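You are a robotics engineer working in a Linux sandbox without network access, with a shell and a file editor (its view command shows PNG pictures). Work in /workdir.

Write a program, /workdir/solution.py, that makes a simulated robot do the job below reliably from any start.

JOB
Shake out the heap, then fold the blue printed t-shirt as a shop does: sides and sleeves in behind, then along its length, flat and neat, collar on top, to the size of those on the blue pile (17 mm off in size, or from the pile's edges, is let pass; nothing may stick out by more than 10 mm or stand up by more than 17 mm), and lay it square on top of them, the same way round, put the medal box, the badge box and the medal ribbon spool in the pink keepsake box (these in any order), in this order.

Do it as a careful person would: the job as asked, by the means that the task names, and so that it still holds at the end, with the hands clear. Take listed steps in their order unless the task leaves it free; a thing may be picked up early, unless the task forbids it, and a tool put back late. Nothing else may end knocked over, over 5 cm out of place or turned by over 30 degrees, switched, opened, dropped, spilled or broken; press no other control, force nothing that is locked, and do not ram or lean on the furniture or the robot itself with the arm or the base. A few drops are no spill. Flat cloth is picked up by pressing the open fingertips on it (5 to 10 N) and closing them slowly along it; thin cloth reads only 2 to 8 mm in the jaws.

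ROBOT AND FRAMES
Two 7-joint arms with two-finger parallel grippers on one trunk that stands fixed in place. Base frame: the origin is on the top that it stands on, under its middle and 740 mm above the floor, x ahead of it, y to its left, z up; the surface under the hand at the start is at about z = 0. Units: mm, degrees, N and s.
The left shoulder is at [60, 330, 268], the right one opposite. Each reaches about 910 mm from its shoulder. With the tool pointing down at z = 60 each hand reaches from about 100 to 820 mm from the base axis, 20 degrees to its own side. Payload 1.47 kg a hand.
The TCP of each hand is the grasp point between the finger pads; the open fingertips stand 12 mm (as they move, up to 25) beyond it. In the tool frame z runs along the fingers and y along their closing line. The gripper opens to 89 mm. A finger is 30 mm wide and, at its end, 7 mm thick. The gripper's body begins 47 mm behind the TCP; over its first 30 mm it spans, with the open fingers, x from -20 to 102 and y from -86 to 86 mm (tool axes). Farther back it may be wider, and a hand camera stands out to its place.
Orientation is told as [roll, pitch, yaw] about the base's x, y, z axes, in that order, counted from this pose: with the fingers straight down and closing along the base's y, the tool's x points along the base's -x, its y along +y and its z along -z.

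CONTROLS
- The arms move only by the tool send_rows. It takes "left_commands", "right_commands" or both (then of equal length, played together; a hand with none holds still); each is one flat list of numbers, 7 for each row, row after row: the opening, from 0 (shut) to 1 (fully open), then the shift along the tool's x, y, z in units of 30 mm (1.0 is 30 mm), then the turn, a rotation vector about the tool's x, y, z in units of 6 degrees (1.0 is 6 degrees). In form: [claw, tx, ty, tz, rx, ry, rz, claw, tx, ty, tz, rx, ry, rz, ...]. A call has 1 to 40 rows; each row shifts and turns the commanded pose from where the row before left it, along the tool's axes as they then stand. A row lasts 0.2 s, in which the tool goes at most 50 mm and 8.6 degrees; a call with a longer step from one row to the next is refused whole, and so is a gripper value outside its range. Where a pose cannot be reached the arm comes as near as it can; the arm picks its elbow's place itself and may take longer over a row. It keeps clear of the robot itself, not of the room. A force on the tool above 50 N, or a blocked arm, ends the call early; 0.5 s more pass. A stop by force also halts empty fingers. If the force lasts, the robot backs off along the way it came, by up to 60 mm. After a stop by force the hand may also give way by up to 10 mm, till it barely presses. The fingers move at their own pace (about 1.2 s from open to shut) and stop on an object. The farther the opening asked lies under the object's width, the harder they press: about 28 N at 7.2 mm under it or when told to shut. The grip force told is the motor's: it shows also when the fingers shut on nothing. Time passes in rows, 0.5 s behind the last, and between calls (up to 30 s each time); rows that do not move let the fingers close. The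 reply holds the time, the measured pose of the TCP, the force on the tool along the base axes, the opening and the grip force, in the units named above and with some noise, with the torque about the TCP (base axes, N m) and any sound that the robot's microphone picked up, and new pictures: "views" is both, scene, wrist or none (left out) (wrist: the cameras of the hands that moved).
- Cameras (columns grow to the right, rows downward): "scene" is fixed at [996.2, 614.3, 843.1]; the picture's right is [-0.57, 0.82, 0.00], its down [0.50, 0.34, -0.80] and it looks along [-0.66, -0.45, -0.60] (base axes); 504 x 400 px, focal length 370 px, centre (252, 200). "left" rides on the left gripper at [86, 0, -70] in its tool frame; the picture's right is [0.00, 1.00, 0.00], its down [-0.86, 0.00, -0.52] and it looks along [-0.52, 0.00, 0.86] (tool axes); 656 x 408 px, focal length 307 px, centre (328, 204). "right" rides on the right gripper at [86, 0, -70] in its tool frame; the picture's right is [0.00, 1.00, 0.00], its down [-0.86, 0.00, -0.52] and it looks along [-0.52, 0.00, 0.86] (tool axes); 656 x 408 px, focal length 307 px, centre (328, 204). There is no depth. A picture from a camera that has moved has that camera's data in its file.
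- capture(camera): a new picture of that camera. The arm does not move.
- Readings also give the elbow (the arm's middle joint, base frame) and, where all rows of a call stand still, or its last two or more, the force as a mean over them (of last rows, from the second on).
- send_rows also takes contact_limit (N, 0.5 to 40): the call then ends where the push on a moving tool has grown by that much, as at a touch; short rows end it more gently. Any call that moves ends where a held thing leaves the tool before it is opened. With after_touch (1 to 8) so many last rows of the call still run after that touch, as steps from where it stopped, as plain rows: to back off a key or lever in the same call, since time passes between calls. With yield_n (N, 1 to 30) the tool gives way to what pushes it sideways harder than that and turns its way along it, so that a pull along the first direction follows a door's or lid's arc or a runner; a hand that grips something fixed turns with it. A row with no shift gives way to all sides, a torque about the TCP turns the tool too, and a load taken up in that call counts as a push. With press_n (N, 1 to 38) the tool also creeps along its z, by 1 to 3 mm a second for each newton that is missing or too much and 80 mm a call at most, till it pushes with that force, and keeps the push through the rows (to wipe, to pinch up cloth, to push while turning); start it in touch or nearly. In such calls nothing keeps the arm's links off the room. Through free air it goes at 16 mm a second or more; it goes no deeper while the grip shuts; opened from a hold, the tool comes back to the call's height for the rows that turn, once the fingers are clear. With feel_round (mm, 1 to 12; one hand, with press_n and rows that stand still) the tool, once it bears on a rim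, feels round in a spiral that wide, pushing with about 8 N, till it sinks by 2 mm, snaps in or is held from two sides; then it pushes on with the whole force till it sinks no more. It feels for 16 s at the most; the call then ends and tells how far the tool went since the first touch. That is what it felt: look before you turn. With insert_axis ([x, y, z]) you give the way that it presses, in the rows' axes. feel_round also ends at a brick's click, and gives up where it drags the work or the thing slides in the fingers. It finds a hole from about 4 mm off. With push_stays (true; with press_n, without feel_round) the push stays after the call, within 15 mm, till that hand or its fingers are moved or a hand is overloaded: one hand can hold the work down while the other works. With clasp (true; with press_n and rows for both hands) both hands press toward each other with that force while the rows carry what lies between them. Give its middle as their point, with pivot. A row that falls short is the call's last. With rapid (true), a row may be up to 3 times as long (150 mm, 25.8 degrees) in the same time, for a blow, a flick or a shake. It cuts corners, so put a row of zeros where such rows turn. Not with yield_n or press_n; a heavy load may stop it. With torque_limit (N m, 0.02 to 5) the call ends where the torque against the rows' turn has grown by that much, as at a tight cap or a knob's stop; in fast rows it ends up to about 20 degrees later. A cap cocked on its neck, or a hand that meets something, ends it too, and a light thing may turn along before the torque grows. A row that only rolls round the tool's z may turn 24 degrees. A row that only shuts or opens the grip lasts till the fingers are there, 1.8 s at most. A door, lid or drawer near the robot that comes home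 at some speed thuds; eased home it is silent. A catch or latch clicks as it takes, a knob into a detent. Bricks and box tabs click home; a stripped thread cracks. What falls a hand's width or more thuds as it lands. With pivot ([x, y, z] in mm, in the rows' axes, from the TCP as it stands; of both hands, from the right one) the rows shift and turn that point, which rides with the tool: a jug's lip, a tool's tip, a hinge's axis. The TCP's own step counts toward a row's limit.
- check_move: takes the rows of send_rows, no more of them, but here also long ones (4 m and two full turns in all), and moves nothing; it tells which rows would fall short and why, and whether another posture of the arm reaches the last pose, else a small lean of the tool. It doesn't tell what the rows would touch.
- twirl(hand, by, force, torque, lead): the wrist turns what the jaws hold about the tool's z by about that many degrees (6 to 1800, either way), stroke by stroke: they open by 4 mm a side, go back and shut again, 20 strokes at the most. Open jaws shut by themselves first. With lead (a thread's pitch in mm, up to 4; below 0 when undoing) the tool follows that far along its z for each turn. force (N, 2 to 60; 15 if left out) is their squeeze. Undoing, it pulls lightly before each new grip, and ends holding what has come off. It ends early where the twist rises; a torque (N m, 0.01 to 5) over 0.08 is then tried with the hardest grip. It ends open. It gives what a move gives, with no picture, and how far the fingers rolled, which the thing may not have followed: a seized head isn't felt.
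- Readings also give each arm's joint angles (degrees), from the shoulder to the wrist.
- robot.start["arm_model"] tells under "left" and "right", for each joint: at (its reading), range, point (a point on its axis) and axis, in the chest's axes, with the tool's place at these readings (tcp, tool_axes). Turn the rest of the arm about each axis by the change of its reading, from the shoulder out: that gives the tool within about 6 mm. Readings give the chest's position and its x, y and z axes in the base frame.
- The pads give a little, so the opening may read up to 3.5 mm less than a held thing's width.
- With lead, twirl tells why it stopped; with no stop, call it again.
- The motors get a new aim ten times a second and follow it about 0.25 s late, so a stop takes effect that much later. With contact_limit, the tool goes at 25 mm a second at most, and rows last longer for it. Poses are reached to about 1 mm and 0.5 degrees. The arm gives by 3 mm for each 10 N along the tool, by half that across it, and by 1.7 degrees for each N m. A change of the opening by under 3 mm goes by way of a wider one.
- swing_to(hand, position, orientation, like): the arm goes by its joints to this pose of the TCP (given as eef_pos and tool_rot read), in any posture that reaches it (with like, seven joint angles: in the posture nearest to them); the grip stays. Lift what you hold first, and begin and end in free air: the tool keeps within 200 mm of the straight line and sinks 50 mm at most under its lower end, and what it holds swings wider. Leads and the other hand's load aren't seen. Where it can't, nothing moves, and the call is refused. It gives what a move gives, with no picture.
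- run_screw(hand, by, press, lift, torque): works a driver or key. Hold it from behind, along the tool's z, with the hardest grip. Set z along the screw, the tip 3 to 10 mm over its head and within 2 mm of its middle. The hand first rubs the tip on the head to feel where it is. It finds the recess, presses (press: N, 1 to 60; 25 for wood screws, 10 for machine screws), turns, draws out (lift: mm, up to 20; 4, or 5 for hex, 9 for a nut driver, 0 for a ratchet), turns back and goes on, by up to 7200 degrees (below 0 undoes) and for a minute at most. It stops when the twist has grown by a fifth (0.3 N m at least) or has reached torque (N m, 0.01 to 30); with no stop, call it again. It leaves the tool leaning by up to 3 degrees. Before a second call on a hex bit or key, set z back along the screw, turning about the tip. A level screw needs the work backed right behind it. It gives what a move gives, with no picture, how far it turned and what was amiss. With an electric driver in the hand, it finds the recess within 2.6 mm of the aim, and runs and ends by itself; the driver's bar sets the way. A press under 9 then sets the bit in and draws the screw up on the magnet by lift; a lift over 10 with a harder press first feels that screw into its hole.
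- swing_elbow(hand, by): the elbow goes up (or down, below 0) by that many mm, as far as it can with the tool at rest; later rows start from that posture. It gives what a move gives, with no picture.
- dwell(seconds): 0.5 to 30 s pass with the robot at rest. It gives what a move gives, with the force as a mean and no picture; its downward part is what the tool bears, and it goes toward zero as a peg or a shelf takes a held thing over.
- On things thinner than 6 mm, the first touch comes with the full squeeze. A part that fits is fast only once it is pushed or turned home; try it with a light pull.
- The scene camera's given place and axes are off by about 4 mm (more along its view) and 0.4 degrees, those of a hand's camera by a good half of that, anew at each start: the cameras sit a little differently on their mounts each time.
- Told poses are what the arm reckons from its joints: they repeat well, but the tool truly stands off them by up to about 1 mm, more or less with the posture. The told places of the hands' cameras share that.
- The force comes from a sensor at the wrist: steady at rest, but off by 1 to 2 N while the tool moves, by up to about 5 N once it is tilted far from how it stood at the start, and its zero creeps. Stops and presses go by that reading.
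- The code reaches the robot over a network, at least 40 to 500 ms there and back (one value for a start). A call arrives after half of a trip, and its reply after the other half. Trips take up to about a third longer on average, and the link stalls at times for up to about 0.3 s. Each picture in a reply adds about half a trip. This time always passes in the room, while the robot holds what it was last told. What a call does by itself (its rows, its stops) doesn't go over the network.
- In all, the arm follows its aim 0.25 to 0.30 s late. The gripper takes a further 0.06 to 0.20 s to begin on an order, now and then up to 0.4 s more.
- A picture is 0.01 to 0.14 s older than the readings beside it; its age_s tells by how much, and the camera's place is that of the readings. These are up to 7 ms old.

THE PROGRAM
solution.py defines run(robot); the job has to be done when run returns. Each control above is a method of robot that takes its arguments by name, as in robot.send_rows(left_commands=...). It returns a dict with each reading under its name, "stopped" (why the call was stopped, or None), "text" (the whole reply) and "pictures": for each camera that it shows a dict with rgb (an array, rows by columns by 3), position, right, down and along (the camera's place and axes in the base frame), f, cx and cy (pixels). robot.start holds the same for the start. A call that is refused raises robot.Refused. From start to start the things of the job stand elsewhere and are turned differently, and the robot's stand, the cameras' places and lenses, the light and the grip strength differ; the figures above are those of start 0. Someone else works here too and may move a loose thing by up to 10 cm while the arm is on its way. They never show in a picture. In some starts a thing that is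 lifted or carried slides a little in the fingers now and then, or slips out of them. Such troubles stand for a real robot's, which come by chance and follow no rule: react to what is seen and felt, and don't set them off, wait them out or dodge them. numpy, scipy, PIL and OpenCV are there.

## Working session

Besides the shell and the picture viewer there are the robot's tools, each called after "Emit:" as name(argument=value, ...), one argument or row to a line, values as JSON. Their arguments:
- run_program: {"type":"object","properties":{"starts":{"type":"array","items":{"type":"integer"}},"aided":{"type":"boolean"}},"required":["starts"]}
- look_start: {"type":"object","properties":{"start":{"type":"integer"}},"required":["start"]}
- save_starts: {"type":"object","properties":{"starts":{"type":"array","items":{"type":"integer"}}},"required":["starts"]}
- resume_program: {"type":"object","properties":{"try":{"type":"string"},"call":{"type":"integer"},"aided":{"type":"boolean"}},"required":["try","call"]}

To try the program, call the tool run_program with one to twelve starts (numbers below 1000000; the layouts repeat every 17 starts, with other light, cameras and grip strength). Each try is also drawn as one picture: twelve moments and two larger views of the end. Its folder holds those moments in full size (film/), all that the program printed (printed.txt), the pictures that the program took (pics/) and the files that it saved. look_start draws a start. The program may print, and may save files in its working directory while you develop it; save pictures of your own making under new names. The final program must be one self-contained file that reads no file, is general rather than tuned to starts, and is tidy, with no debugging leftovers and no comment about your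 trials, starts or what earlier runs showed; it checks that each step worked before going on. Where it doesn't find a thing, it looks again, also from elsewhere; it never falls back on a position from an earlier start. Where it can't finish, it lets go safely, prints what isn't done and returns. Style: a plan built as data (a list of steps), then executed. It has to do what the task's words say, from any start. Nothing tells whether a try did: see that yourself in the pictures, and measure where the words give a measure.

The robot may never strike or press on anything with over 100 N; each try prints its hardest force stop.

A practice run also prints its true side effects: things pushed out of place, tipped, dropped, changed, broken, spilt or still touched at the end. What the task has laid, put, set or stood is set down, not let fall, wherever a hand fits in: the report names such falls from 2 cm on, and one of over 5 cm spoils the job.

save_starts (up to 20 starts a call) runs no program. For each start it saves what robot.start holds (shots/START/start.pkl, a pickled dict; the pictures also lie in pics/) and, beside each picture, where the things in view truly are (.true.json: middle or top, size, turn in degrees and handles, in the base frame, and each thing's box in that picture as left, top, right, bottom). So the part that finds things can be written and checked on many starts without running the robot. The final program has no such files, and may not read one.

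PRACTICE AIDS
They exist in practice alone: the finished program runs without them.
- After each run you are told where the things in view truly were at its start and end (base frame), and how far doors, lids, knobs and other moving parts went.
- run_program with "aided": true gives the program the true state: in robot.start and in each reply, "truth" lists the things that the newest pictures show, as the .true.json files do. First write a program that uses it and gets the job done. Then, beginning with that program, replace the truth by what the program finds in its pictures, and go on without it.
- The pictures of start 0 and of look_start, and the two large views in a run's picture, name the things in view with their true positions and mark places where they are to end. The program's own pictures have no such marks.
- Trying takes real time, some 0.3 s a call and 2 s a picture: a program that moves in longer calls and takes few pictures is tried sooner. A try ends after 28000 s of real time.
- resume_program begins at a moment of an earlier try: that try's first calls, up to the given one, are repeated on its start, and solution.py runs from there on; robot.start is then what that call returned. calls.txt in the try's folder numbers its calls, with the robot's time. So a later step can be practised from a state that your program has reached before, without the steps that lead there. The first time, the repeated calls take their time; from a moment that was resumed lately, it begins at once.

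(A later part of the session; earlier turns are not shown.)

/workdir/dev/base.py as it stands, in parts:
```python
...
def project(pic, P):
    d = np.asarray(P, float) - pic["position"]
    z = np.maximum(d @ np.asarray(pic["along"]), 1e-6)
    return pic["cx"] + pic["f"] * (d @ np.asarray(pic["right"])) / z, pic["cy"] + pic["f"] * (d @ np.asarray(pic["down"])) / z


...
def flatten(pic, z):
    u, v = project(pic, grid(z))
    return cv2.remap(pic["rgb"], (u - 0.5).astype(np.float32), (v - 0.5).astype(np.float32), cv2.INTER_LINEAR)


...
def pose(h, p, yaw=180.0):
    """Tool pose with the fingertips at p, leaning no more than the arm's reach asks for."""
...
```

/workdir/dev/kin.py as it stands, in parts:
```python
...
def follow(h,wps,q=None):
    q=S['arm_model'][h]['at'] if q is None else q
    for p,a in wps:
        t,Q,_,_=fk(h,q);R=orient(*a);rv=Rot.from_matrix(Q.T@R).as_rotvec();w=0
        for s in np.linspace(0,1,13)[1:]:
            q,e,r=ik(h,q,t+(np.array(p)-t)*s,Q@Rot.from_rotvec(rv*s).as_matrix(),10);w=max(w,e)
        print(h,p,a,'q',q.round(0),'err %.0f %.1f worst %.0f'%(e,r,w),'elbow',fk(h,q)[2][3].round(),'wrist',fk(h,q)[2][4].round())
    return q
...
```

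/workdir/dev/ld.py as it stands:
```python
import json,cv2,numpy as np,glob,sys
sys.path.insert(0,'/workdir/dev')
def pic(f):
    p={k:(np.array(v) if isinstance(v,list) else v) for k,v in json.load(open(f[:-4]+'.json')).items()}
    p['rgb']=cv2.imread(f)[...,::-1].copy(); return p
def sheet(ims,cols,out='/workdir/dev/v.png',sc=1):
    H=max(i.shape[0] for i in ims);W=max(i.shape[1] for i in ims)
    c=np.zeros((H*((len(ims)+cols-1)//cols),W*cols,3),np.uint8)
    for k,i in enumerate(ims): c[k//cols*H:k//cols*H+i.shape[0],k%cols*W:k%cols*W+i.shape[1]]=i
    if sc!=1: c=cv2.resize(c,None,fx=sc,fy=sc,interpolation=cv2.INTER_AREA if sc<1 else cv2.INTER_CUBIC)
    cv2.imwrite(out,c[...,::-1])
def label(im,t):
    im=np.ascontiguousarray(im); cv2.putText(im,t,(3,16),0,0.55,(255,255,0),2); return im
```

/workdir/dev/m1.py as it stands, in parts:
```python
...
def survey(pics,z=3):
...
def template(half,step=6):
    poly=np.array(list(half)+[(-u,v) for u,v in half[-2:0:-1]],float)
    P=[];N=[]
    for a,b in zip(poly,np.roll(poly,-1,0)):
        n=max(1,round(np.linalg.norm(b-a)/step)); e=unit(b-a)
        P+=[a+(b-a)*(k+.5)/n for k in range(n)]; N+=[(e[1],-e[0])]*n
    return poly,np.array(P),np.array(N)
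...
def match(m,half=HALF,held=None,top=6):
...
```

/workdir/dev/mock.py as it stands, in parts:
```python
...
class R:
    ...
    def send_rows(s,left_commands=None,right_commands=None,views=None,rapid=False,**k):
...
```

View /workdir/dev/v.png

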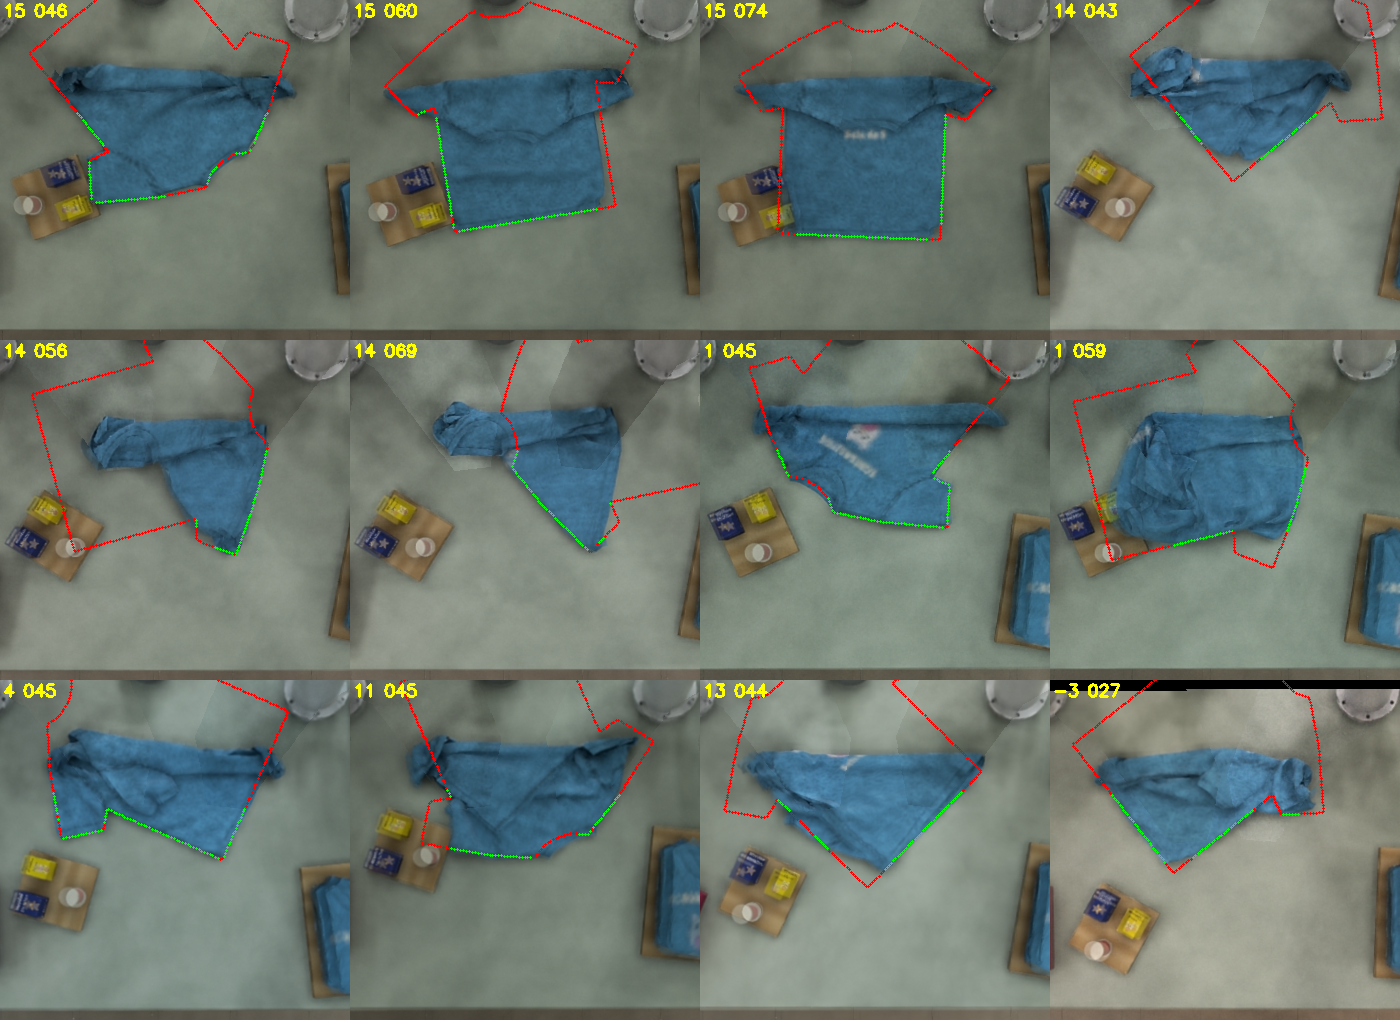

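```bash
cd /workdir; grep -A1 "^look" runs/007_start15/log.txt | grep own; grep -A1 "^look" runs/007_start1/log.txt runs/007_start4/log.txt| grep own; cat > dev/m2.py <<'EOF'
from m1 import *
HALF=[(0,20),(30,16),(57,0),(140,43),(254,119),(205,188),(160,178),(156,430),(0,430)]
ims=[]
for run,n in [(15,'046'),(1,'045'),(4,'045'),(15,'060')]:
    d=f'/workdir/runs/007_start{run}'; P=[pic(f) for f in glob.glob(f'{d}/pics/{n}_[lr]*.png')]
    m,rgb=survey(P); R=match(m,HALF,held=265)[0]
    u,v=np.meshgrid(np.arange(-290,290),np.arange(-30,470)); Z=R['r']*(u+1j*v)+R['t']
    a,b=project(P[0 if run!=1 else 1],np.dstack([Z.real,Z.imag,0*u+2]))
    im=cv2.remap(P[0 if run!=1 else 1]['rgb'],(a-.5).astype(np.float32),(b-.5).astype(np.float32),cv2.INTER_CUBIC)
    im=np.clip(im*1.4,0,255).astype(np.uint8)
    for p in template(HALF)[1]: cv2.circle(im,(int(p[0]+290),int(p[1]+30)),0,(255,0,0),-1)
    for x in range(-250,251,50):
        for y in range(0,451,50): cv2.circle(im,(x+290,y+30),1,(255,255,0),-1)
    ims.append(im)
sheet(ims,2,sc=1.2)
EOF
cd dev; python3 m2.py
```

```text
      c [487,107,37] own [[480,64,1],[461,114,2],[485,209,1],[546,68,1]] neck [469,148,41] top 117.0 open 0.19
      c [260,27,8] own [[220,-143,15],[266,-19,2],[229,283,22],[445,-104,9]] neck [369,147,2] top 45.0 open 0.57
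      c [293,32,6] own [[493,-90,2],[445,193,2],[235,256,9],[238,-218,11]] neck [314,17,6] top 22.0 open 0.66
      c [306,31,6] own [[498,-110,43],[502,161,2],[221,282,12],[230,-213,15]] neck [292,37,6] top 52.0 open 0.71
runs/007_start1/log.txt-      c [453,123,37] own [[460,166,1],[479,116,2],[455,21,1],[394,162,1]] neck [471,81,39] top 116.0 open 0.19
runs/007_start1/log.txt-      c [246,52,9] own [[214,302,6],[292,81,2],[222,-189,11],[408,181,1]] neck [344,-68,2] top 31.0 open 0.53
runs/007_start1/log.txt-      c [333,-14,14] own [[237,202,15],[363,123,2],[416,-90,1],[360,-53,57]] neck [372,-111,52] top 65.0 open 0.57
runs/007_start4/log.txt-      c [475,102,33] own [[555,110,2],[482,93,1],[429,202,1],[531,32,1]] neck [383,126,2] top 113.0 open 0.2
runs/007_start4/log.txt-      c [238,9,9] own [[241,248,6],[397,143,6],[346,-177,13],[309,-7,5]] neck [203,-164,31] top 36.0 open 0.5
```

View /workdir/dev/v.png

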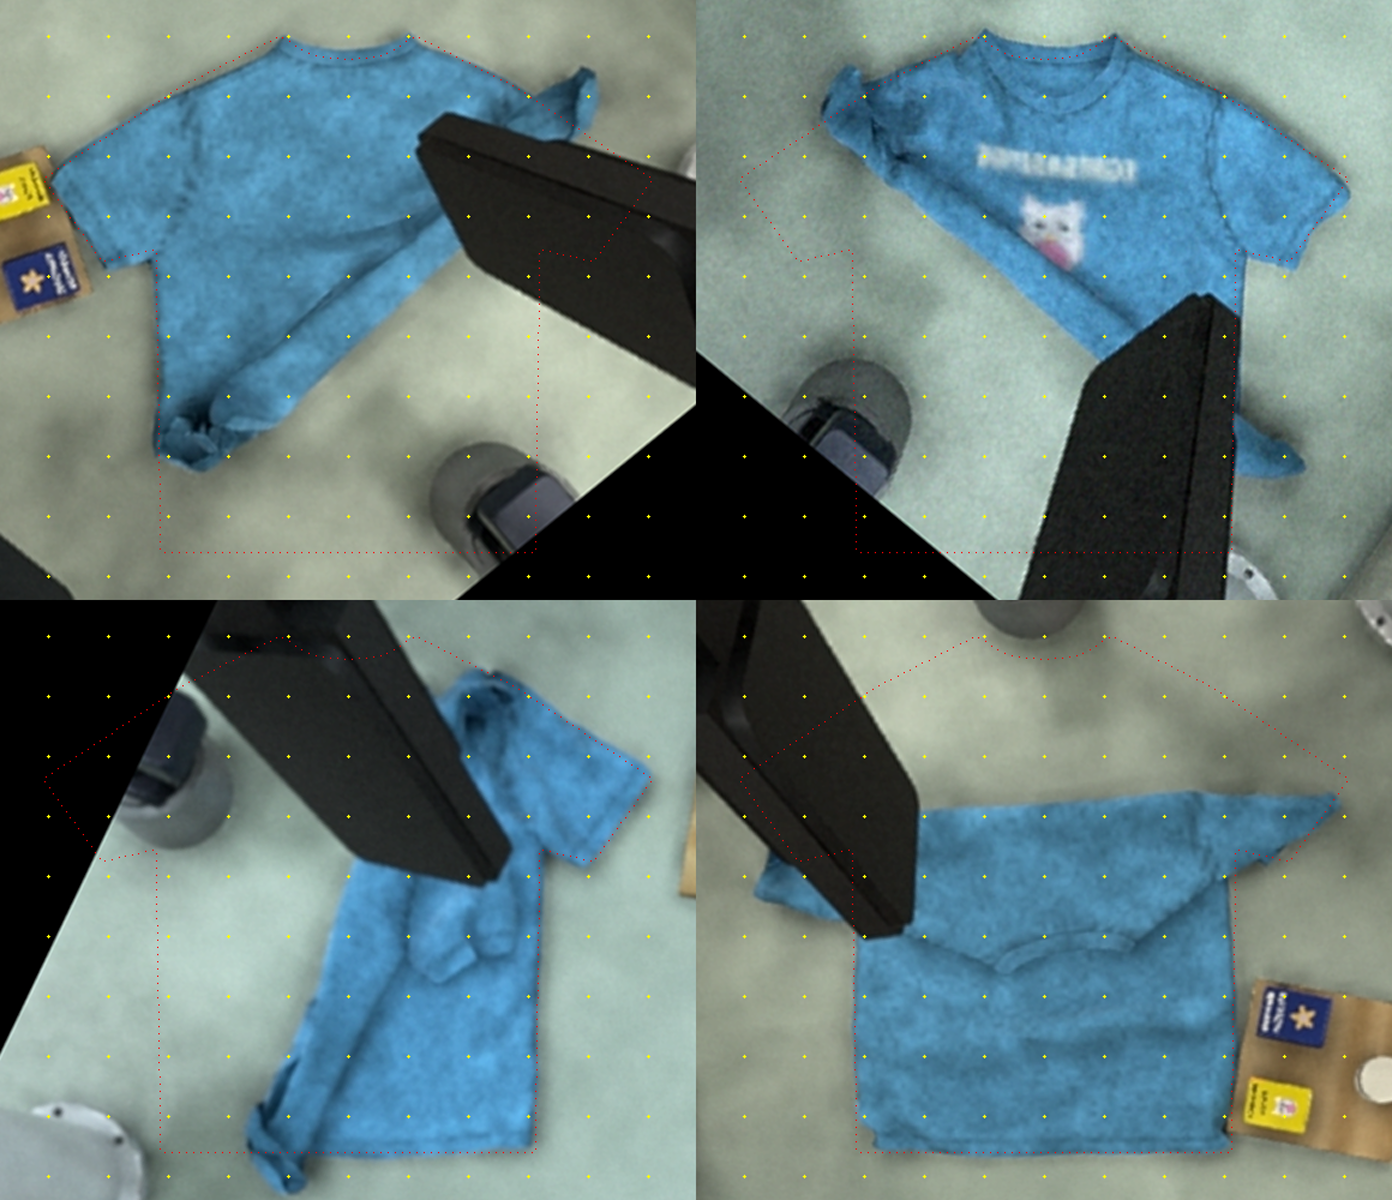

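```bash
cd /workdir; cat > dev/k1.py <<'EOF'
from ld import *; from base import *
import pickle
ims=[]
for i in range(17):
    S=pickle.load(open(f'/workdir/shots/{i}/start.pkl','rb'))
    p={k:np.array(v) if isinstance(v,list) else v for k,v in S['pictures']['right'].items()}
    ims.append(label(flatten(p,25)[130:360,5:260].copy(),str(i)))
sheet(ims,6,sc=0.95)
print(S['arm_model']['left']['range'])
EOF
cd dev; python3 k1.py
```

```text
[[-175.0, 175.0], [-116.0, 118.0], [-175.0, 175.0], [-3.0, 181.0], [-175.0, 175.0], [-95.0, 178.0], [-175.0, 175.0]]
```

View /workdir/dev/v.png

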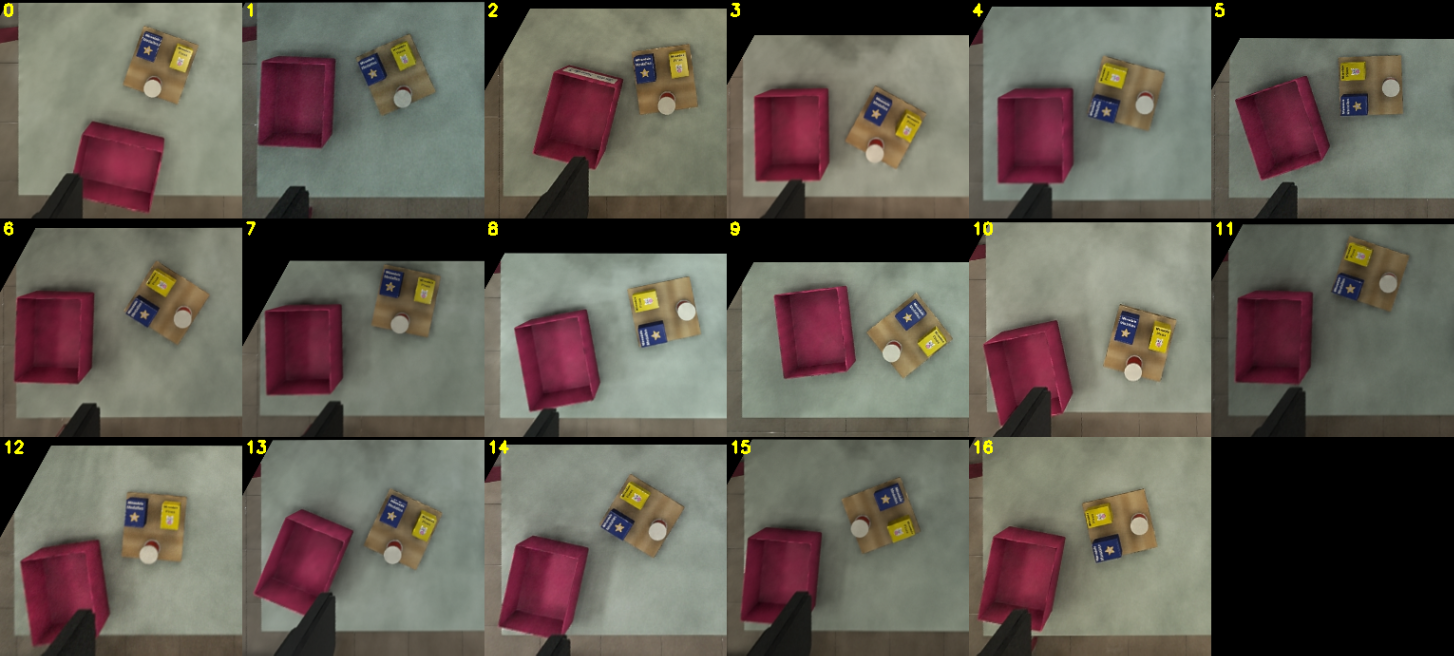

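```bash
cd /workdir/dev; cat > t.py <<'EOF'
from kin import *
import pickle
for i in range(17):
    s=pickle.load(open(f'/workdir/shots/{i}/start.pkl','rb'))
    print(i,[(np.round(s[h+'_eef_pos']).astype(int).tolist(),int(s[h+'_tool_rot'][2]),int(s[h+'_joint angles'][6]) if h+'_joint angles' in s else [k for k in s if 'joint' in k]) for h in ('left','right')])
follow('left',[((450,200,300),(0,0,90)),((450,200,300),(0,0,180)),((450,200,300),(0,0,270)),((250,100,30),(0,0,270)),((250,100,30),(0,0,180)),((500,500,30),(0,0,180))])
follow('right',[((450,-200,300),(0,0,-90)),((450,-200,300),(0,0,180)),((450,-200,300),(0,0,90)),((250,-100,30),(0,0,90)),((250,-100,30),(0,0,180)),((500,-400,30),(0,0,180))])
EOF
python3 t.py
```

```text
0 [([386, 255, 289], 0, -158), ([368, -135, 357], 0, -139)]
1 [([363, 144, 323], 0, -138), ([369, -132, 370], 0, -139)]
2 [([422, 327, 298], 0, -146), ([378, -104, 300], 0, -141)]
3 [([354, 168, 326], 0, -138), ([433, -164, 278], 0, -140)]
4 [([469, 260, 283], 0, -144), ([375, -115, 341], 0, -140)]
5 [([445, 231, 270], 0, -146), ([439, -146, 295], 0, -141)]
6 [([349, 178, 370], 0, -138), ([382, -86, 347], 0, -141)]
7 [([403, 226, 286], 0, -138), ([448, -118, 283], 0, -150)]
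8 [([403, 228, 318], 0, -156), ([432, -166, 294], 0, -140)]
9 [([322, 223, 378], 0, -135), ([456, -79, 374], 0, -147)]
10 [([548, 354, 272], 0, -150), ([372, -122, 339], 0, -138)]
11 [([421, 192, 283], 0, -143), ([375, -114, 325], 0, -139)]
12 [([354, 166, 371], 0, -139), ([380, -93, 302], 0, -141)]
13 [([429, 174, 284], 0, -153), ([368, -134, 305], 0, -140)]
14 [([410, 214, 305], 0, -135), ([379, -98, 370], 0, -141)]
15 [([363, 148, 364], 0, -141), ([365, -141, 308], 0, -140)]
16 [([409, 217, 301], 0, -156), ([360, -154, 338], 0, -139)]
left (450, 200, 300) (0, 0, 90) q [ 16. -13.   2. 119.   0.  74. -72.] err 0 0.0 worst 0 elbow [ 44. 333. 565.] wrist [378. 223. 547.]
left (450, 200, 300) (0, 0, 180) q [ 17. -13.   1. 119.   0.  74.  18.] err 0 0.0 worst 0 elbow [ 45. 333. 565.] wrist [378. 224. 547.]
left (450, 200, 300) (0, 0, 270) q [ 17. -13.   1. 119.   0.  74. 108.] err 0 0.0 worst 0 elbow [ 45. 333. 565.] wrist [378. 224. 547.]
left (250, 100, 30) (0, 0, 270) q [ 47.  -6.   3. 164.   1.  22. 140.] err 0 0.0 worst 0 elbow [ 72. 312. 565.] wrist [201. 158. 277.]
left (250, 100, 30) (0, 0, 180) q [ 52.  -6.  -1. 164.  -0.  22.  51.] err 0 0.0 worst 0 elbow [ 74. 314. 565.] wrist [202. 159. 277.]
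left (500, 500, 30) (0, 0, 180) q [-18.  20.  -3. 128.   2.  32. -22.] err 0 0.0 worst 0 elbow [200. 379. 526.] wrist [430. 471. 277.]
right (450, -200, 300) (0, 0, -90) q [ 18. -13.   0. 119.   0.  74. -72.] err 0 0.0 worst 0 elbow [  45. -335.  565.] wrist [ 378. -224.  547.]
right (450, -200, 300) (0, 0, 180) q [ 17. -13.   1. 119.   0.  74.  18.] err 0 0.0 worst 0 elbow [  45. -334.  565.] wrist [ 378. -224.  547.]
right (450, -200, 300) (0, 0, 90) q [ 17. -13.   1. 119.   0.  74. 108.] err 0 0.0 worst 0 elbow [  45. -334.  565.] wrist [ 378. -224.  547.]
right (250, -100, 30) (0, 0, 90) q [ 47.  -6.   3. 164.   1.  22. 140.] err 0 0.0 worst 0 elbow [  72. -312.  565.] wrist [ 201. -158.  277.]
right (250, -100, 30) (0, 0, 180) q [ 51.  -6.  -1. 164.  -0.  22.  51.] err 0 0.0 worst 0 elbow [  74. -314.  565.] wrist [ 202. -159.  277.]
right (500, -400, 30) (0, 0, 180) q [ -7.  16.  -2. 134.   1.  30. -10.] err 0 0.0 worst 0 elbow [ 191. -347.  535.] wrist [ 425. -387.  277.]
```

```bash
cd /workdir; cat > src/a_rig.py <<'EOF'
"""Shake out a t-shirt, fold it and lay it on the pile, then put three keepsakes in their box.

Places on the table are complex numbers, x + iy in mm of the base frame. Directions are complex numbers of length 1.
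"""
from collections import namedtuple
from itertools import permutations

import cv2
import numpy as np
from scipy import ndimage as ndi
from scipy.optimize import least_squares
from scipy.spatial import cKDTree
from scipy.spatial.transform import Rotation


class Trouble(Exception):
    """A move or a step did not come out as meant."""


def turn(degrees):
    return np.exp(1j * np.radians(degrees))


def heading(z):
    return np.angle(z, deg=True)


def unit(z):
    return z / (np.abs(z) + 1e-9)


def wrap(angle, period=360.0):
    return (angle + period / 2) % period - period / 2


def xy(z):
    return np.stack([np.real(z), np.imag(z)], -1)


def xyz(z, height):
    return np.stack(np.broadcast_arrays(np.real(z), np.imag(z), height), -1).astype(float)


# ---------------------------------------------------------------- arms

HANDS = ("left", "right")
SIDE = {"left": 1, "right": -1}
OTHER = {"left": "right", "right": "left"}
SHOULDER = {"left": 60 + 330j, "right": 60 - 330j}
SHOULDER_Z = 268.0
FINGER = 25.0                   # from the TCP to the tips of nearly shut fingers
STROKE = 89.0
WRIST_BACK, WRIST_IN = 247.0, 76.0
NEAREST, FARTHEST = 262.0, 615.0
WRIST_TURN = 160.0
DOWN = np.diag([-1.0, 1.0, -1.0])

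Pace = namedtuple("Pace", "mm degrees")
SLOW, STEADY, BRISK, SHAKE = Pace(20, 8), Pace(45, 8), Pace(80, 17), Pace(148, 24)


class Pose(namedtuple("Pose", "at z spin lean gap")):
    """Fingertips at (at, z), the camera on side `spin`, the fingers leaning by `lean` degrees, `gap` mm apart."""

    def axes(self):
        tilt = Rotation.from_rotvec(np.radians([np.imag(self.lean), -np.real(self.lean), 0]))
        return (tilt * Rotation.from_euler("z", 180 + self.spin, degrees=True)).as_matrix() @ DOWN

    def tcp(self):
        return xyz(self.at, self.z) - FINGER * self.axes()[:, 2]

    def but(self, **changes):
        return self._replace(**changes)

    def toward(self, goal, share):
        return Pose(*(a + (b - a) * share for a, b in zip(self, goal)))


def wrist_place(at, z, lean):
    back, tilt = WRIST_BACK + FINGER, np.radians(np.abs(lean))
    return at - back * np.sin(tilt) * unit(lean), z + back * np.cos(tilt)


def overreach(hand, at, z, lean):
    """By how many mm the wrist would be too far from its shoulder or too near to it."""
    wrist, height = wrist_place(at, z, lean)
    arm, tilt = wrist - SHOULDER[hand], np.radians(np.abs(lean))
    along = np.real(arm * np.conj(unit(lean))) * np.sin(tilt) - (height - SHOULDER_Z) * np.cos(tilt)
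    across = np.sqrt(np.maximum(np.abs(arm) ** 2 + (height - SHOULDER_Z) ** 2 - along ** 2, 0))
    return np.maximum(0, np.maximum(np.hypot(along, across - WRIST_IN) - FARTHEST, NEAREST - np.abs(arm)))


def twist(hand, at, spin):
    return abs(spin - heading(at - SHOULDER[hand]))


def reach(hand, at, z, spin=0.0, gap=0.0):
    """The pose at this place that leans no more than the arm's length asks for."""
    leans = np.arange(-45.0, 80.0) * unit(at - SHOULDER[hand])
    return Pose(at, z, spin, leans[np.argmin(10 * overreach(hand, at, z, leans) + np.abs(leans))], gap)


def stances(hand, at, z, closing, gap, slack=0):
    """(cost, pose) for the ways to stand with both fingertips level, closing within `slack` degrees of `closing`."""
    pitches = np.arange(-40.0, 41.0, 2.0)
    found = []
    for off in range(-slack, slack + 1, 15):
        for spin in wrap(heading(closing) + 90 + off, 180) + np.array([-180, 0, 180]):
            costs = 10 * overreach(hand, at, z, pitches * turn(spin)) + np.abs(pitches)
            k = np.argmin(costs)
            if costs[k] < 60 and twist(hand, at, spin) < WRIST_TURN:
                found.append((costs[k] + 0.7 * abs(off) + 0.02 * abs(spin), Pose(at, z, spin, pitches[k] * turn(spin), gap)))
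    return sorted(found, key=lambda way: way[0])


class Arms:
    """Moves the hands through legs. A leg maps a hand to its pose at the leg's end; "rows" gives its least rows."""

    def __init__(self, robot):
        self.robot = robot
        self.reply = robot.start
        self.now = {}
        for hand in HANDS:
            self.now[hand] = self.measured(hand, -170.0 * SIDE[hand], min(STROKE, self.width(hand)))

    def width(self, hand):
        return self.reply[hand + "_gripper_width"]

    def force(self, hand):
        return np.array(self.reply[hand + "_wrist_force"])

    def measured(self, hand, spin_near, gap):
        R = Rotation.from_euler("xyz", self.reply[hand + "_tool_rot"], degrees=True).as_matrix() @ DOWN
        tip = np.array(self.reply[hand + "_eef_pos"]) + FINGER * R[:, 2]
        lean = np.degrees(np.arccos(min(1.0, -R[2, 2]))) * unit(complex(R[0, 2], R[1, 2]))
        spun = Pose(0j, 0.0, 0.0, lean, 0.0).axes().T @ R
        spin = spin_near + wrap(-heading(complex(spun[0, 0], spun[1, 0])) - spin_near)
        return Pose(complex(*tip[:2]), tip[2], spin, lean, gap)

    def tracks(self, legs, pace):
        tracks = {hand: [self.now[hand]] for hand in HANDS if any(hand in leg for leg in legs)}
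        for leg in legs:
            spans = {hand: (track[-1], leg.get(hand, track[-1])) for hand, track in tracks.items()}
            step, rows = leg.get("pace", pace), leg.get("rows", 1)
            for a, b in spans.values():
                rows = max(rows, np.linalg.norm(a.tcp() - b.tcp()) / step.mm,
                           1.03 * np.hypot(a.spin - b.spin, abs(a.lean - b.lean)) / step.degrees)
            rows = int(np.ceil(rows - 1e-6))
            for hand, (a, b) in spans.items():
                tracks[hand] += [a.toward(b, k / rows) for k in range(1, rows + 1)]
        return tracks

    @staticmethod
    def commands(tracks):
        out = {}
        for hand, track in tracks.items():
            rows = []
            for a, b in zip(track, track[1:]):
                R = a.axes()
                rows += [np.clip(b.gap / STROKE, 0, 1), *(R.T @ (b.tcp() - a.tcp()) / 30),
                         *(Rotation.from_matrix(R.T @ b.axes()).as_rotvec(degrees=True) / 6)]
            out[hand + "_commands"] = [float(v) for v in rows]
        return out

    def can(self, *legs):
        """Whether every row of these legs would be reached."""
        try:
            text = self.robot.check_move(**self.commands(self.tracks(legs, Pace(120, 30))))["text"]
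        except self.robot.Refused:
            return False
        return "short" not in text and "out of reach" not in text

    def move(self, *legs, pace=STEADY, views=None, **options):
        """Plays the legs. Returns whether a contact_limit ended them; any other early end is a Trouble."""
        tracks = self.tracks(legs, pace)
        count = len(next(iter(tracks.values()))) - 1
        if any(leg.get("pace", pace).mm > 50 for leg in legs):
            options["rapid"] = True
        for first in range(0, count, 40):
            part = {hand: track[first:first + 41] for hand, track in tracks.items()}
            if views and first + 40 >= count:
                options["views"] = views
            try:
                self.reply = self.robot.send_rows(**self.commands(part), **options)
            except self.robot.Refused as refusal:
                raise Trouble(f"a move was refused: {refusal}")
            stopped = self.reply["stopped"] or ("out of reach" in self.reply["text"] and "a pose was out of reach")
            for hand, track in part.items():
                self.now[hand] = track[-1]
                here = self.reply[hand + "_eef_pos"]
                if stopped or np.linalg.norm(track[-1].tcp() - here) > 25:
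                    last = min(track[:0:-1], key=lambda pose: np.linalg.norm(pose.tcp() - here))
                    self.now[hand] = self.measured(hand, last.spin, last.gap)
            if stopped:
                if "contact_limit" in options and "contact" in stopped:
                    return True
                raise Trouble(stopped)
        return False

    def shifted(self, hands, by=0j, up=0.0, **changes):
        return {hand: self.now[hand].but(at=self.now[hand].at + by, z=self.now[hand].z + up, **changes) for hand in hands}

    def pictures(self):
        return [{key: np.asarray(value) for key, value in picture.items()}
                for name, picture in self.reply["pictures"].items() if name in HANDS]

EOF
cat > src/b_see.py <<'EOF'

# ---------------------------------------------------------------- seeing

ORIGIN, CELL, CELLS = 0 - 520j, 2.0, (370, 600)
GRID = ORIGIN + CELL * (np.arange(CELLS[0])[:, None] + 1j * np.arange(CELLS[1]))
FINGER_SHADE = np.array([[.38, .15], [.33, .37], [.45, .68], [1.0, .68], [.83, .52], [.74, .47], [.50, .14]])


def project(picture, points):
    offset = points - picture["position"]
    depth = np.maximum(offset @ picture["along"], 1e-6)
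    return (picture["cx"] + picture["f"] * (offset @ picture["right"]) / depth
            + 1j * (picture["cy"] + picture["f"] * (offset @ picture["down"]) / depth))


def ground(picture, pixel, height):
    """Where the ray through a pixel meets the level plane at this height."""
    u, v = (np.real(pixel) - picture["cx"]) / picture["f"], (np.imag(pixel) - picture["cy"]) / picture["f"]
    ray = [picture["along"][k] + u * picture["right"][k] + v * picture["down"][k] for k in range(3)]
    return complex(*picture["position"][:2]) + (ray[0] + 1j * ray[1]) * (height - picture["position"][2]) / np.minimum(ray[2], -1e-6)


def pixels(picture):
    rows, columns = picture["rgb"].shape[:2]
    return np.arange(columns) + 0.5 + 1j * (np.arange(rows)[:, None] + 0.5)


def from_above(picture, image, height):
    pixel = project(picture, xyz(GRID, height)) - (0.5 + 0.5j)
    return cv2.remap(image, pixel.real.astype(np.float32), pixel.imag.astype(np.float32), cv2.INTER_LINEAR)


def cell_of(z):
    index = np.rint((z - ORIGIN) / CELL)
    return np.clip(index.real.astype(int), 0, CELLS[0] - 1), np.clip(index.imag.astype(int), 0, CELLS[1] - 1)


def unshaded(picture):
    """1 where the open fingers leave the view free."""
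    free = np.ones(picture["rgb"].shape[:2], np.float32)
    for side in (1, -1):
        cv2.fillPoly(free, [np.int32(FINGER_SHADE * (side, 1) * picture["f"] + (picture["cx"], picture["cy"]))], 0)
    return free


def balanced(picture):
    """The picture with the grey of the table made neutral and of brightness 1."""
    rgb = cv2.GaussianBlur(picture["rgb"].astype(np.float32), (0, 0), 0.7) + 4
    grey = rgb[(rgb.max(2) < 1.3 * rgb.min(2)) & (rgb.min(2) > 60)]
    return rgb / (np.median(grey, axis=0) if len(grey) else np.float32(140))


COLOURS = {
    "shirt": lambda r, g, b: (b > 1.45 * r) & (g > 1.22 * r) & (b > 1.06 * g) & (g > 0.55 * b) & (b > 0.18),
    "navy": lambda r, g, b: (b > 1.75 * g) & (b > 1.75 * r) & (b > 0.2),
    "yellow": lambda r, g, b: (b < 0.45 * g) & (g > 0.75 * r) & (g > 0.4),
    "pink": lambda r, g, b: (r > 2 * g) & (b > 1.15 * g) & (r > 0.25),
    "wood": lambda r, g, b: (r > 1.2 * g) & (g > 1.25 * b) & (r < 1.8 * g) & (b > 0.45 * g) & (r > 0.4),
}


def coloured(rgb, colour):
    return COLOURS[colour](*np.moveaxis(rgb, -1, 0))


def blobs(mask, count=3):
    labels, _ = ndi.label(mask)
    sizes = np.bincount(labels.ravel())[1:]
    return [labels == k + 1 for k in np.argsort(-sizes)[:count] if sizes[k] > 25]


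class Block(namedtuple("Block", "at way length width foot top")):
    """An upright box; `way` is the direction of its length."""

    def corners(self):
        return self.at + self.way * (np.array([1, 1, -1, -1]) * self.length + np.array([1j, -1j, -1j, 1j]) * self.width) / 2

    def distance(self, z):
        """How far places lie outside its footprint; below 0 inside."""
        own = (z - self.at) / self.way
        a, b = np.abs(np.real(own)) - self.length / 2, np.abs(np.imag(own)) - self.width / 2
        return np.hypot(np.maximum(a, 0), np.maximum(b, 0)) + np.minimum(np.maximum(a, b), 0)


def fit_block(picture, blob, length, width, foot, top):
    """The box whose silhouette fits the blob best, and the misfit in mm."""
    ways = turn(np.arange(0, 360, 10))[:, None].conj()
    hull = cv2.convexHull(np.int32(np.argwhere(blob)[:, ::-1]))[:, 0] @ (1, 1j) + (0.5 + 0.5j)
    seen = (hull * ways).real.max(1) + 0.5
    middle = ground(picture, hull.mean(), top)
    scale = np.linalg.norm(xyz(middle, top) - picture["position"]) / picture["f"]

    def misfit(p):
        corners = Block(complex(p[0], p[1]), turn(p[2]), length, width, foot, top).corners()
        drawn = project(picture, np.vstack([xyz(corners, foot), xyz(corners, top)]))
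        return scale * ((drawn * ways).real.max(1) - seen)

    best = min((least_squares(misfit, [middle.real, middle.imag, angle], loss="soft_l1", f_scale=2.0, max_nfev=25)
                for angle in (0, 60, 120)), key=lambda fit: fit.cost)
    return Block(complex(*best.x[:2]), turn(best.x[2]), length, width, foot, top), np.abs(best.fun).mean()


def within(z, region):
    low, high = region
    return (z.real > low.real) & (z.real < high.real) & (z.imag > low.imag) & (z.imag < high.imag)


def find_block(picture, colour, shapes, region, floor=lambda at: 0.0, tolerance=5.0):
    """The best fitting box of this colour and of one of these (length, width, height) in the region, or None."""
    mask = coloured(balanced(picture), colour) & within(ground(picture, pixels(picture), 20.0), region)
    fits = []
    for blob in blobs(ndi.binary_closing(ndi.binary_opening(mask), iterations=2)):
        for rank, (length, width, height) in enumerate(shapes):
            foot = floor(ground(picture, pixels(picture)[blob].mean(), height))
            block, misfit = fit_block(picture, blob, length, width, foot, foot + height)
            fits.append((misfit + (rank > 0), block))
    fits = [fit for fit in fits if fit[0] < tolerance]
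    return min(fits, key=lambda fit: fit[0])[1] if fits else None


def find_disc(picture, diameter, height, region, floor):
    """An upright cylinder with a white top that is brighter all round than what lies beside it, or None."""
    rgb = from_above(picture, balanced(picture), height + 4.0)
    white = np.minimum(rgb[..., 0], 1.15 * rgb.min(2))
    radius = diameter / 2 / CELL
    offsets = np.arange(-16, 17)[:, None] + 1j * np.arange(-16, 17)

    def sector(k, inner, outer):
        part = (np.abs(offsets) >= inner) & (np.abs(offsets) <= outer) & (np.abs(wrap(heading(offsets) - 45 * k)) <= 30)
        return cv2.filter2D(white, -1, np.float32(part / part.sum()))

    inside = np.array([sector(k, 0, radius - 1) for k in range(8)])
    steps = np.array([sector(k, radius - 2.5, radius - 0.5) - sector(k, radius + 0.5, radius + 2.5) for k in range(8)])
    score = (steps.mean(0) - 2 * inside.std(0)) * (inside.min(0) > 0.9) * (steps.min(0) > 0.02) * within(GRID, region)
    if score.max() < 0.1:
        return None
    peak = (score > 0.8 * score.max()) & (np.abs(GRID - GRID.flat[score.argmax()]) < 6)
    at = np.average(GRID[peak], weights=score[peak] - 0.8 * score.max())
    foot = floor(at)
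    return Block(ground(picture, project(picture, xyz(at, height + 4.0)), foot + height), 1 + 0j, diameter, diameter, foot, foot + height)

EOF
cat > dev/k2.py <<'EOF'
import sys,pickle,json,time,glob
exec(open('/workdir/src/a_rig.py').read()+open('/workdir/src/b_see.py').read())
from ld import pic
R=(200-490j,720+20j)
for i in range(17):
    S=pickle.load(open(f'/workdir/shots/{i}/start.pkl','rb'))
    p={k:np.asarray(v) for k,v in S['pictures']['right'].items()}
    T={t['name']:t for t in json.load(open(f'/workdir/shots/{i}/pics/000_right.true.json'))['things']}
    t=time.time()
    b=find_block(p,'wood',[(140,130,8)],R,tolerance=9)
    fl=lambda at: 8.0*(b.distance(at)<0)
    F={'keepsake board':b,'pink keepsake box':find_block(p,'pink',[(170,130,45)],R,tolerance=9),'medal box':find_block(p,'navy',[(55,40,22),(55,22,40),(40,22,55)],R,fl),'badge box':find_block(p,'yellow',[(50,36,24),(50,24,36),(36,24,50)],R,fl),'medal ribbon spool':find_disc(p,36,26,R,fl)}
    s=''
    for k,f in F.items():
        if f is None: s+=f' {k[:7]} NONE'; continue
        d=f.at-complex(*T[k]['centre'][:2]); s+=f" {k[:7]} {d.real:.0f},{d.imag:.0f} a{wrap(heading(f.way)-90-T[k]['yaw'],180):.0f} h{f.top:.0f}|"
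    print(i,s,'%.1fs'%(time.time()-t))
a=Arms(type('R',(),{'start':S})); print(a.now, a.now['left'].tcp(), S['left_eef_pos'],S['left_tool_rot'])
p=Pose(400+50j,30,70,20*turn(40),0); S2=dict(S,left_eef_pos=p.tcp(),left_tool_rot=Rotation.from_matrix(p.axes()@DOWN).as_euler('xyz',degrees=True)); a.reply=S2; print(p,a.measured('left',0,0),p.axes().round(2))
EOF
cd dev; python3 k2.py; grep -h "taut" ../runs/007_start15/log.txt | cut -c1-120
```

```text
taut stopped in row 16 (right hand): the force on the tool change t 81.8 wall 1000 | l [470,288,476] [0,0,180] F[0,-2,0]
taut stopped in row 24 (right hand): the force on the tool change t 114.5 wall 1227 | l [470,301,475] [0,0,90] F[0,-2,0]
taut stopped in row 24 (right hand): the force on the tool change t 147.3 wall 1413 | l [470,295,474] [0,0,90] F[0,-2,0]Traceback (most recent call last):
  File "/workdir/dev/k2.py", line 12, in <module>
    F={'keepsake board':b,'pink keepsake box':find_block(p,'pink',[(170,130,45)],R,tolerance=9),'medal box':find_block(p,'navy',[(55,40,22),(55,22,40),(40,22,55)],R,fl),'badge box':find_block(p,'yellow',[(50,36,24),(50,24,36),(36,24,50)],R,fl),'medal ribbon spool':find_disc(p,36,26,R,fl)}
                                                                                                            ~~~~~~~~~~^^^^^^^^^^^^^^^^^^^^^^^^^^^^^^^^^^^^^^^^^^^^^^^^^^
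  File "<string>", line 320, in find_block
  File "/workdir/dev/k2.py", line 11, in <lambda>
    fl=lambda at: 8.0*(b.distance(at)<0)
                       ^^^^^^^^^^
AttributeError: 'NoneType' object has no attribute 'distance'
```

```bash
cd /workdir/dev; cat > t.py <<'EOF'
import sys,pickle,json,time,glob
exec(open('/workdir/src/a_rig.py').read()+open('/workdir/src/b_see.py').read())
from ld import *
ims=[]
for i in (0,1,8,11):
    S=pickle.load(open(f'/workdir/shots/{i}/start.pkl','rb'))
    p={k:np.asarray(v) for k,v in S['pictures']['right'].items()}
    B=balanced(p); o=np.clip(B*120,0,255).astype(np.uint8)
    for c,col in dict(shirt=(0,255,255),navy=(0,0,255),yellow=(255,255,0),pink=(255,0,255),wood=(255,128,0)).items(): o[coloured(B,c)]=col
    ims.append(o)
    T={t['name']:t for t in json.load(open(f'/workdir/shots/{i}/pics/000_right.true.json'))['things']}
    q=project(p,np.array(T['keepsake board']['centre'])); print(B[int(q.imag),int(q.real)])
sheet(ims,2,sc=.8)
EOF
python3 t.py; grep -rh "changed" ../runs/007_start15/*.txt | head -2 | cut -c1-400; ls ../runs/007_start15
```

```text
[0.9458931 0.7571838 0.6038011]
[0.98783255 0.79635566 0.63694227]
[1.1067876  0.9126907  0.72832763]
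[0.9797403 0.7776072 0.6079186]
calls.txt
film
film.png
log.txt
pics
printed.txt
solution.py
```

View /workdir/dev/v.png

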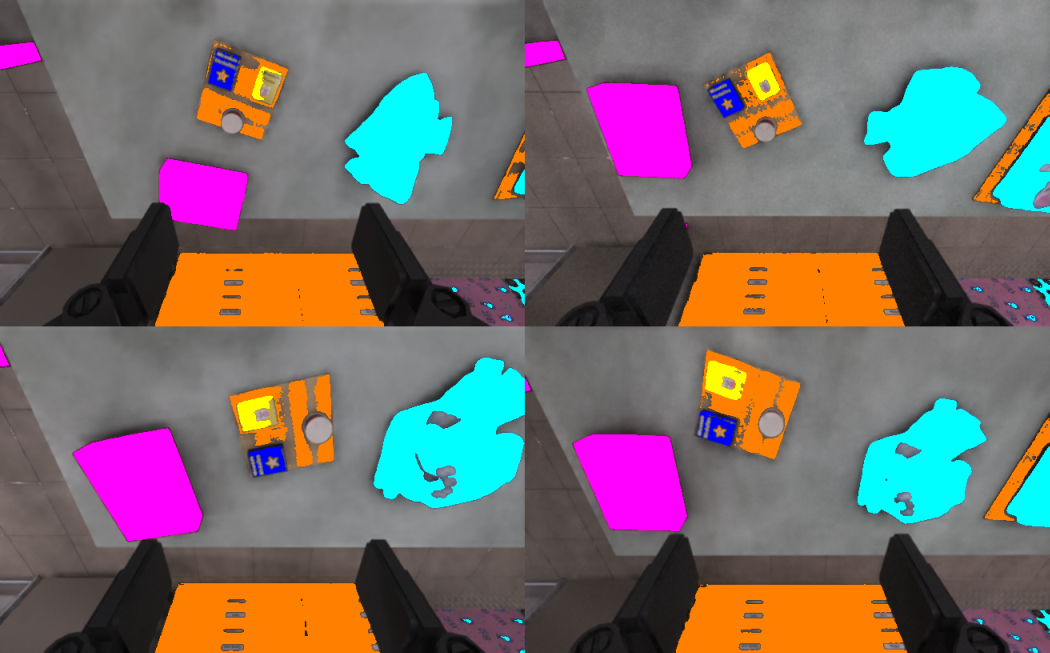

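```bash
cd /workdir; python3 - <<'EOF'
s=open('src/b_see.py').read()
s=s.replace('(b < 0.45 * g) & (g > 0.75 * r) & (g > 0.4)','(b < 0.62 * g) & (g > 0.8 * r) & (g > 0.3)')
s=s.replace('(r > 1.2 * g) & (g > 1.25 * b) & (r < 1.8 * g) & (b > 0.45 * g) & (r > 0.4)','(r > 1.12 * g) & (g > 1.14 * b) & (r < 1.8 * g) & (r > 0.4)')
open('src/b_see.py','w').write(s)
s=open('src/a_rig.py').read()
s=s.replace('"contact" in stopped','"change" in stopped')
open('src/a_rig.py','w').write(s)
EOF
cd dev; sed -i 's/R=(200-490j,720+20j)/R=(200-490j,700+20j)/' k2.py; python3 k2.py
```

```text
0  keepsak 3,1 a0 h8| pink ke 3,2 a-0 h45| medal b 7,1 a-89 h63| badge b 1,0 a0 h32| medal r 1,1 a20 h34| 0.5sTraceback (most recent call last):
  File "/workdir/dev/k2.py", line 16, in <module>
    d=f.at-complex(*T[k]['centre'][:2]); s+=f" {k[:7]} {d.real:.0f},{d.imag:.0f} a{wrap(heading(f.way)-90-T[k]['yaw'],180):.0f} h{f.top:.0f}|"
                    ~^^^
KeyError: 'pink keepsake box'
```

```bash
cd /workdir; sed -i 's/misfit + (rank > 0), block/misfit + 2 * (rank > 0), block/' src/b_see.py; cd dev; python3 - <<'EOF'
s=open('k2.py').read()
s=s.replace("T={t['name']:t for t in json.load(open(f'/workdir/shots/{i}/pics/000_right.true.json'))['things']}","T={t['name']:t for c in ('scene','right') for t in json.load(open(f'/workdir/shots/{i}/pics/000_{c}.true.json'))['things']}")
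s=s.replace("if f is None:","if f is None or k not in T:")
open('k2.py','w').write(s)
EOF
python3 k2.py
```

```text
0  keepsak 3,1 a0 h8| pink ke 3,2 a-0 h45| medal b NONE badge b 1,0 a0 h32| medal r 1,1 a20 h34| 0.5s
1  keepsak -1,-1 a-0 h8| pink ke NONE medal b -6,6 a-2 h63| badge b -1,-2 a0 h32| medal r -1,-2 a-24 h34| 0.5s
2  keepsak 1,-1 a-1 h8| pink ke 3,-1 a0 h45| medal b NONE badge b 0,-1 a-1 h32| medal r -0,-1 a-8 h34| 0.5s
3  keepsak 1,-1 a0 h8| pink ke 2,-2 a-1 h45| medal b NONE badge b 1,-1 a1 h32| medal r -0,-1 a29 h34| 0.5s
4  keepsak 2,-0 a1 h8| pink ke 6,-4 a-1 h45| medal b NONE badge b 2,-1 a1 h32| medal r 3,0 a-74 h34| 0.5s
5  keepsak 1,1 a-0 h8| pink ke 2,1 a1 h45| medal b 3,1 a-0 h30| badge b 1,1 a-0 h32| medal r 1,1 a88 h34| 0.5s
6  keepsak 1,0 a1 h8| pink ke NONE medal b NONE badge b 1,-0 a1 h32| medal r 1,-1 a-57 h34| 0.5s
7  keepsak 3,-2 a0 h8| pink ke 3,-1 a-1 h45| medal b 1,3 a-3 h48| badge b 1,-2 a-1 h32| medal r 1,-2 a12 h34| 0.5s
8  keepsak 4,1 a-0 h8| pink ke 6,-1 a-1 h45| medal b NONE badge b 4,1 a0 h32| medal r 4,1 a78 h34| 0.5s
9  keepsak -1,-3 a1 h8| pink ke 0,-4 a-1 h45| medal b -0,-8 a-88 h63| badge b -1,-3 a-0 h32| medal r -2,-3 a52 h34| 0.5s
10  keepsak -3,0 a-0 h8| pink ke NONE medal b -3,0 a1 h30| badge b -4,-0 a0 h32| medal r -5,1 a15 h34| 0.5s
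11  keepsak 1,1 a1 h8| pink ke 4,-1 a-1 h45| medal b NONE badge b 1,-1 a0 h32| medal r 1,-0 a-71 h34| 0.5s
12  keepsak 1,-3 a0 h8| pink ke 5,-8 a-1 h45| medal b 2,-5 a-6 h30| badge b 0,-3 a2 h32| medal r 1,-3 a5 h34| 0.5s
13  keepsak 1,0 a0 h8| pink ke 3,1 a-1 h45| medal b NONE badge b 0,1 a0 h32| medal r -2,2 a25 h34| 0.6s
14  keepsak 0,3 a1 h8| pink ke NONE medal b NONE badge b -0,1 a0 h32| medal r 1,3 a-58 h34| 0.5s
15  keepsak 0,-1 a-0 h8| pink ke 2,-1 a-2 h45| medal b -8,-3 a1 h63| badge b -0,-2 a3 h32| medal r -2,-1 a69 h34| 0.5s
16  keepsak 2,-2 a0 h8| pink ke 7,-4 a-0 h45| medal b NONE badge b 5,-4 a-1 h32| medal r 3,-3 a77 h34| 0.5s
{'left': Pose(at=(408.9+216.9j), z=np.float64(276.3), spin=np.float64(-180.0), lean=np.complex128(0j), gap=88.7), 'right': Pose(at=(360.1-153.8j), z=np.float64(313.2), spin=np.float64(179.9), lean=np.complex128(0j), gap=88.7)} [408.9 216.9 301.3] [408.9, 216.9, 301.3] [0.0, 0.0, 0.0]
Pose(at=(400+50j), z=30, spin=70, lean=np.complex128(15.32088886237956+12.855752193730785j), gap=0) Pose(at=(400+50.00000000000001j), z=np.float64(30.00000000000001), spin=np.float64(70.00000000000006), lean=np.complex128(15.320888817584281+12.855752156143097j), gap=0) [[ 0.3   0.92  0.26]
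 [ 0.91 -0.36  0.22]
 [ 0.3   0.17 -0.94]]
```

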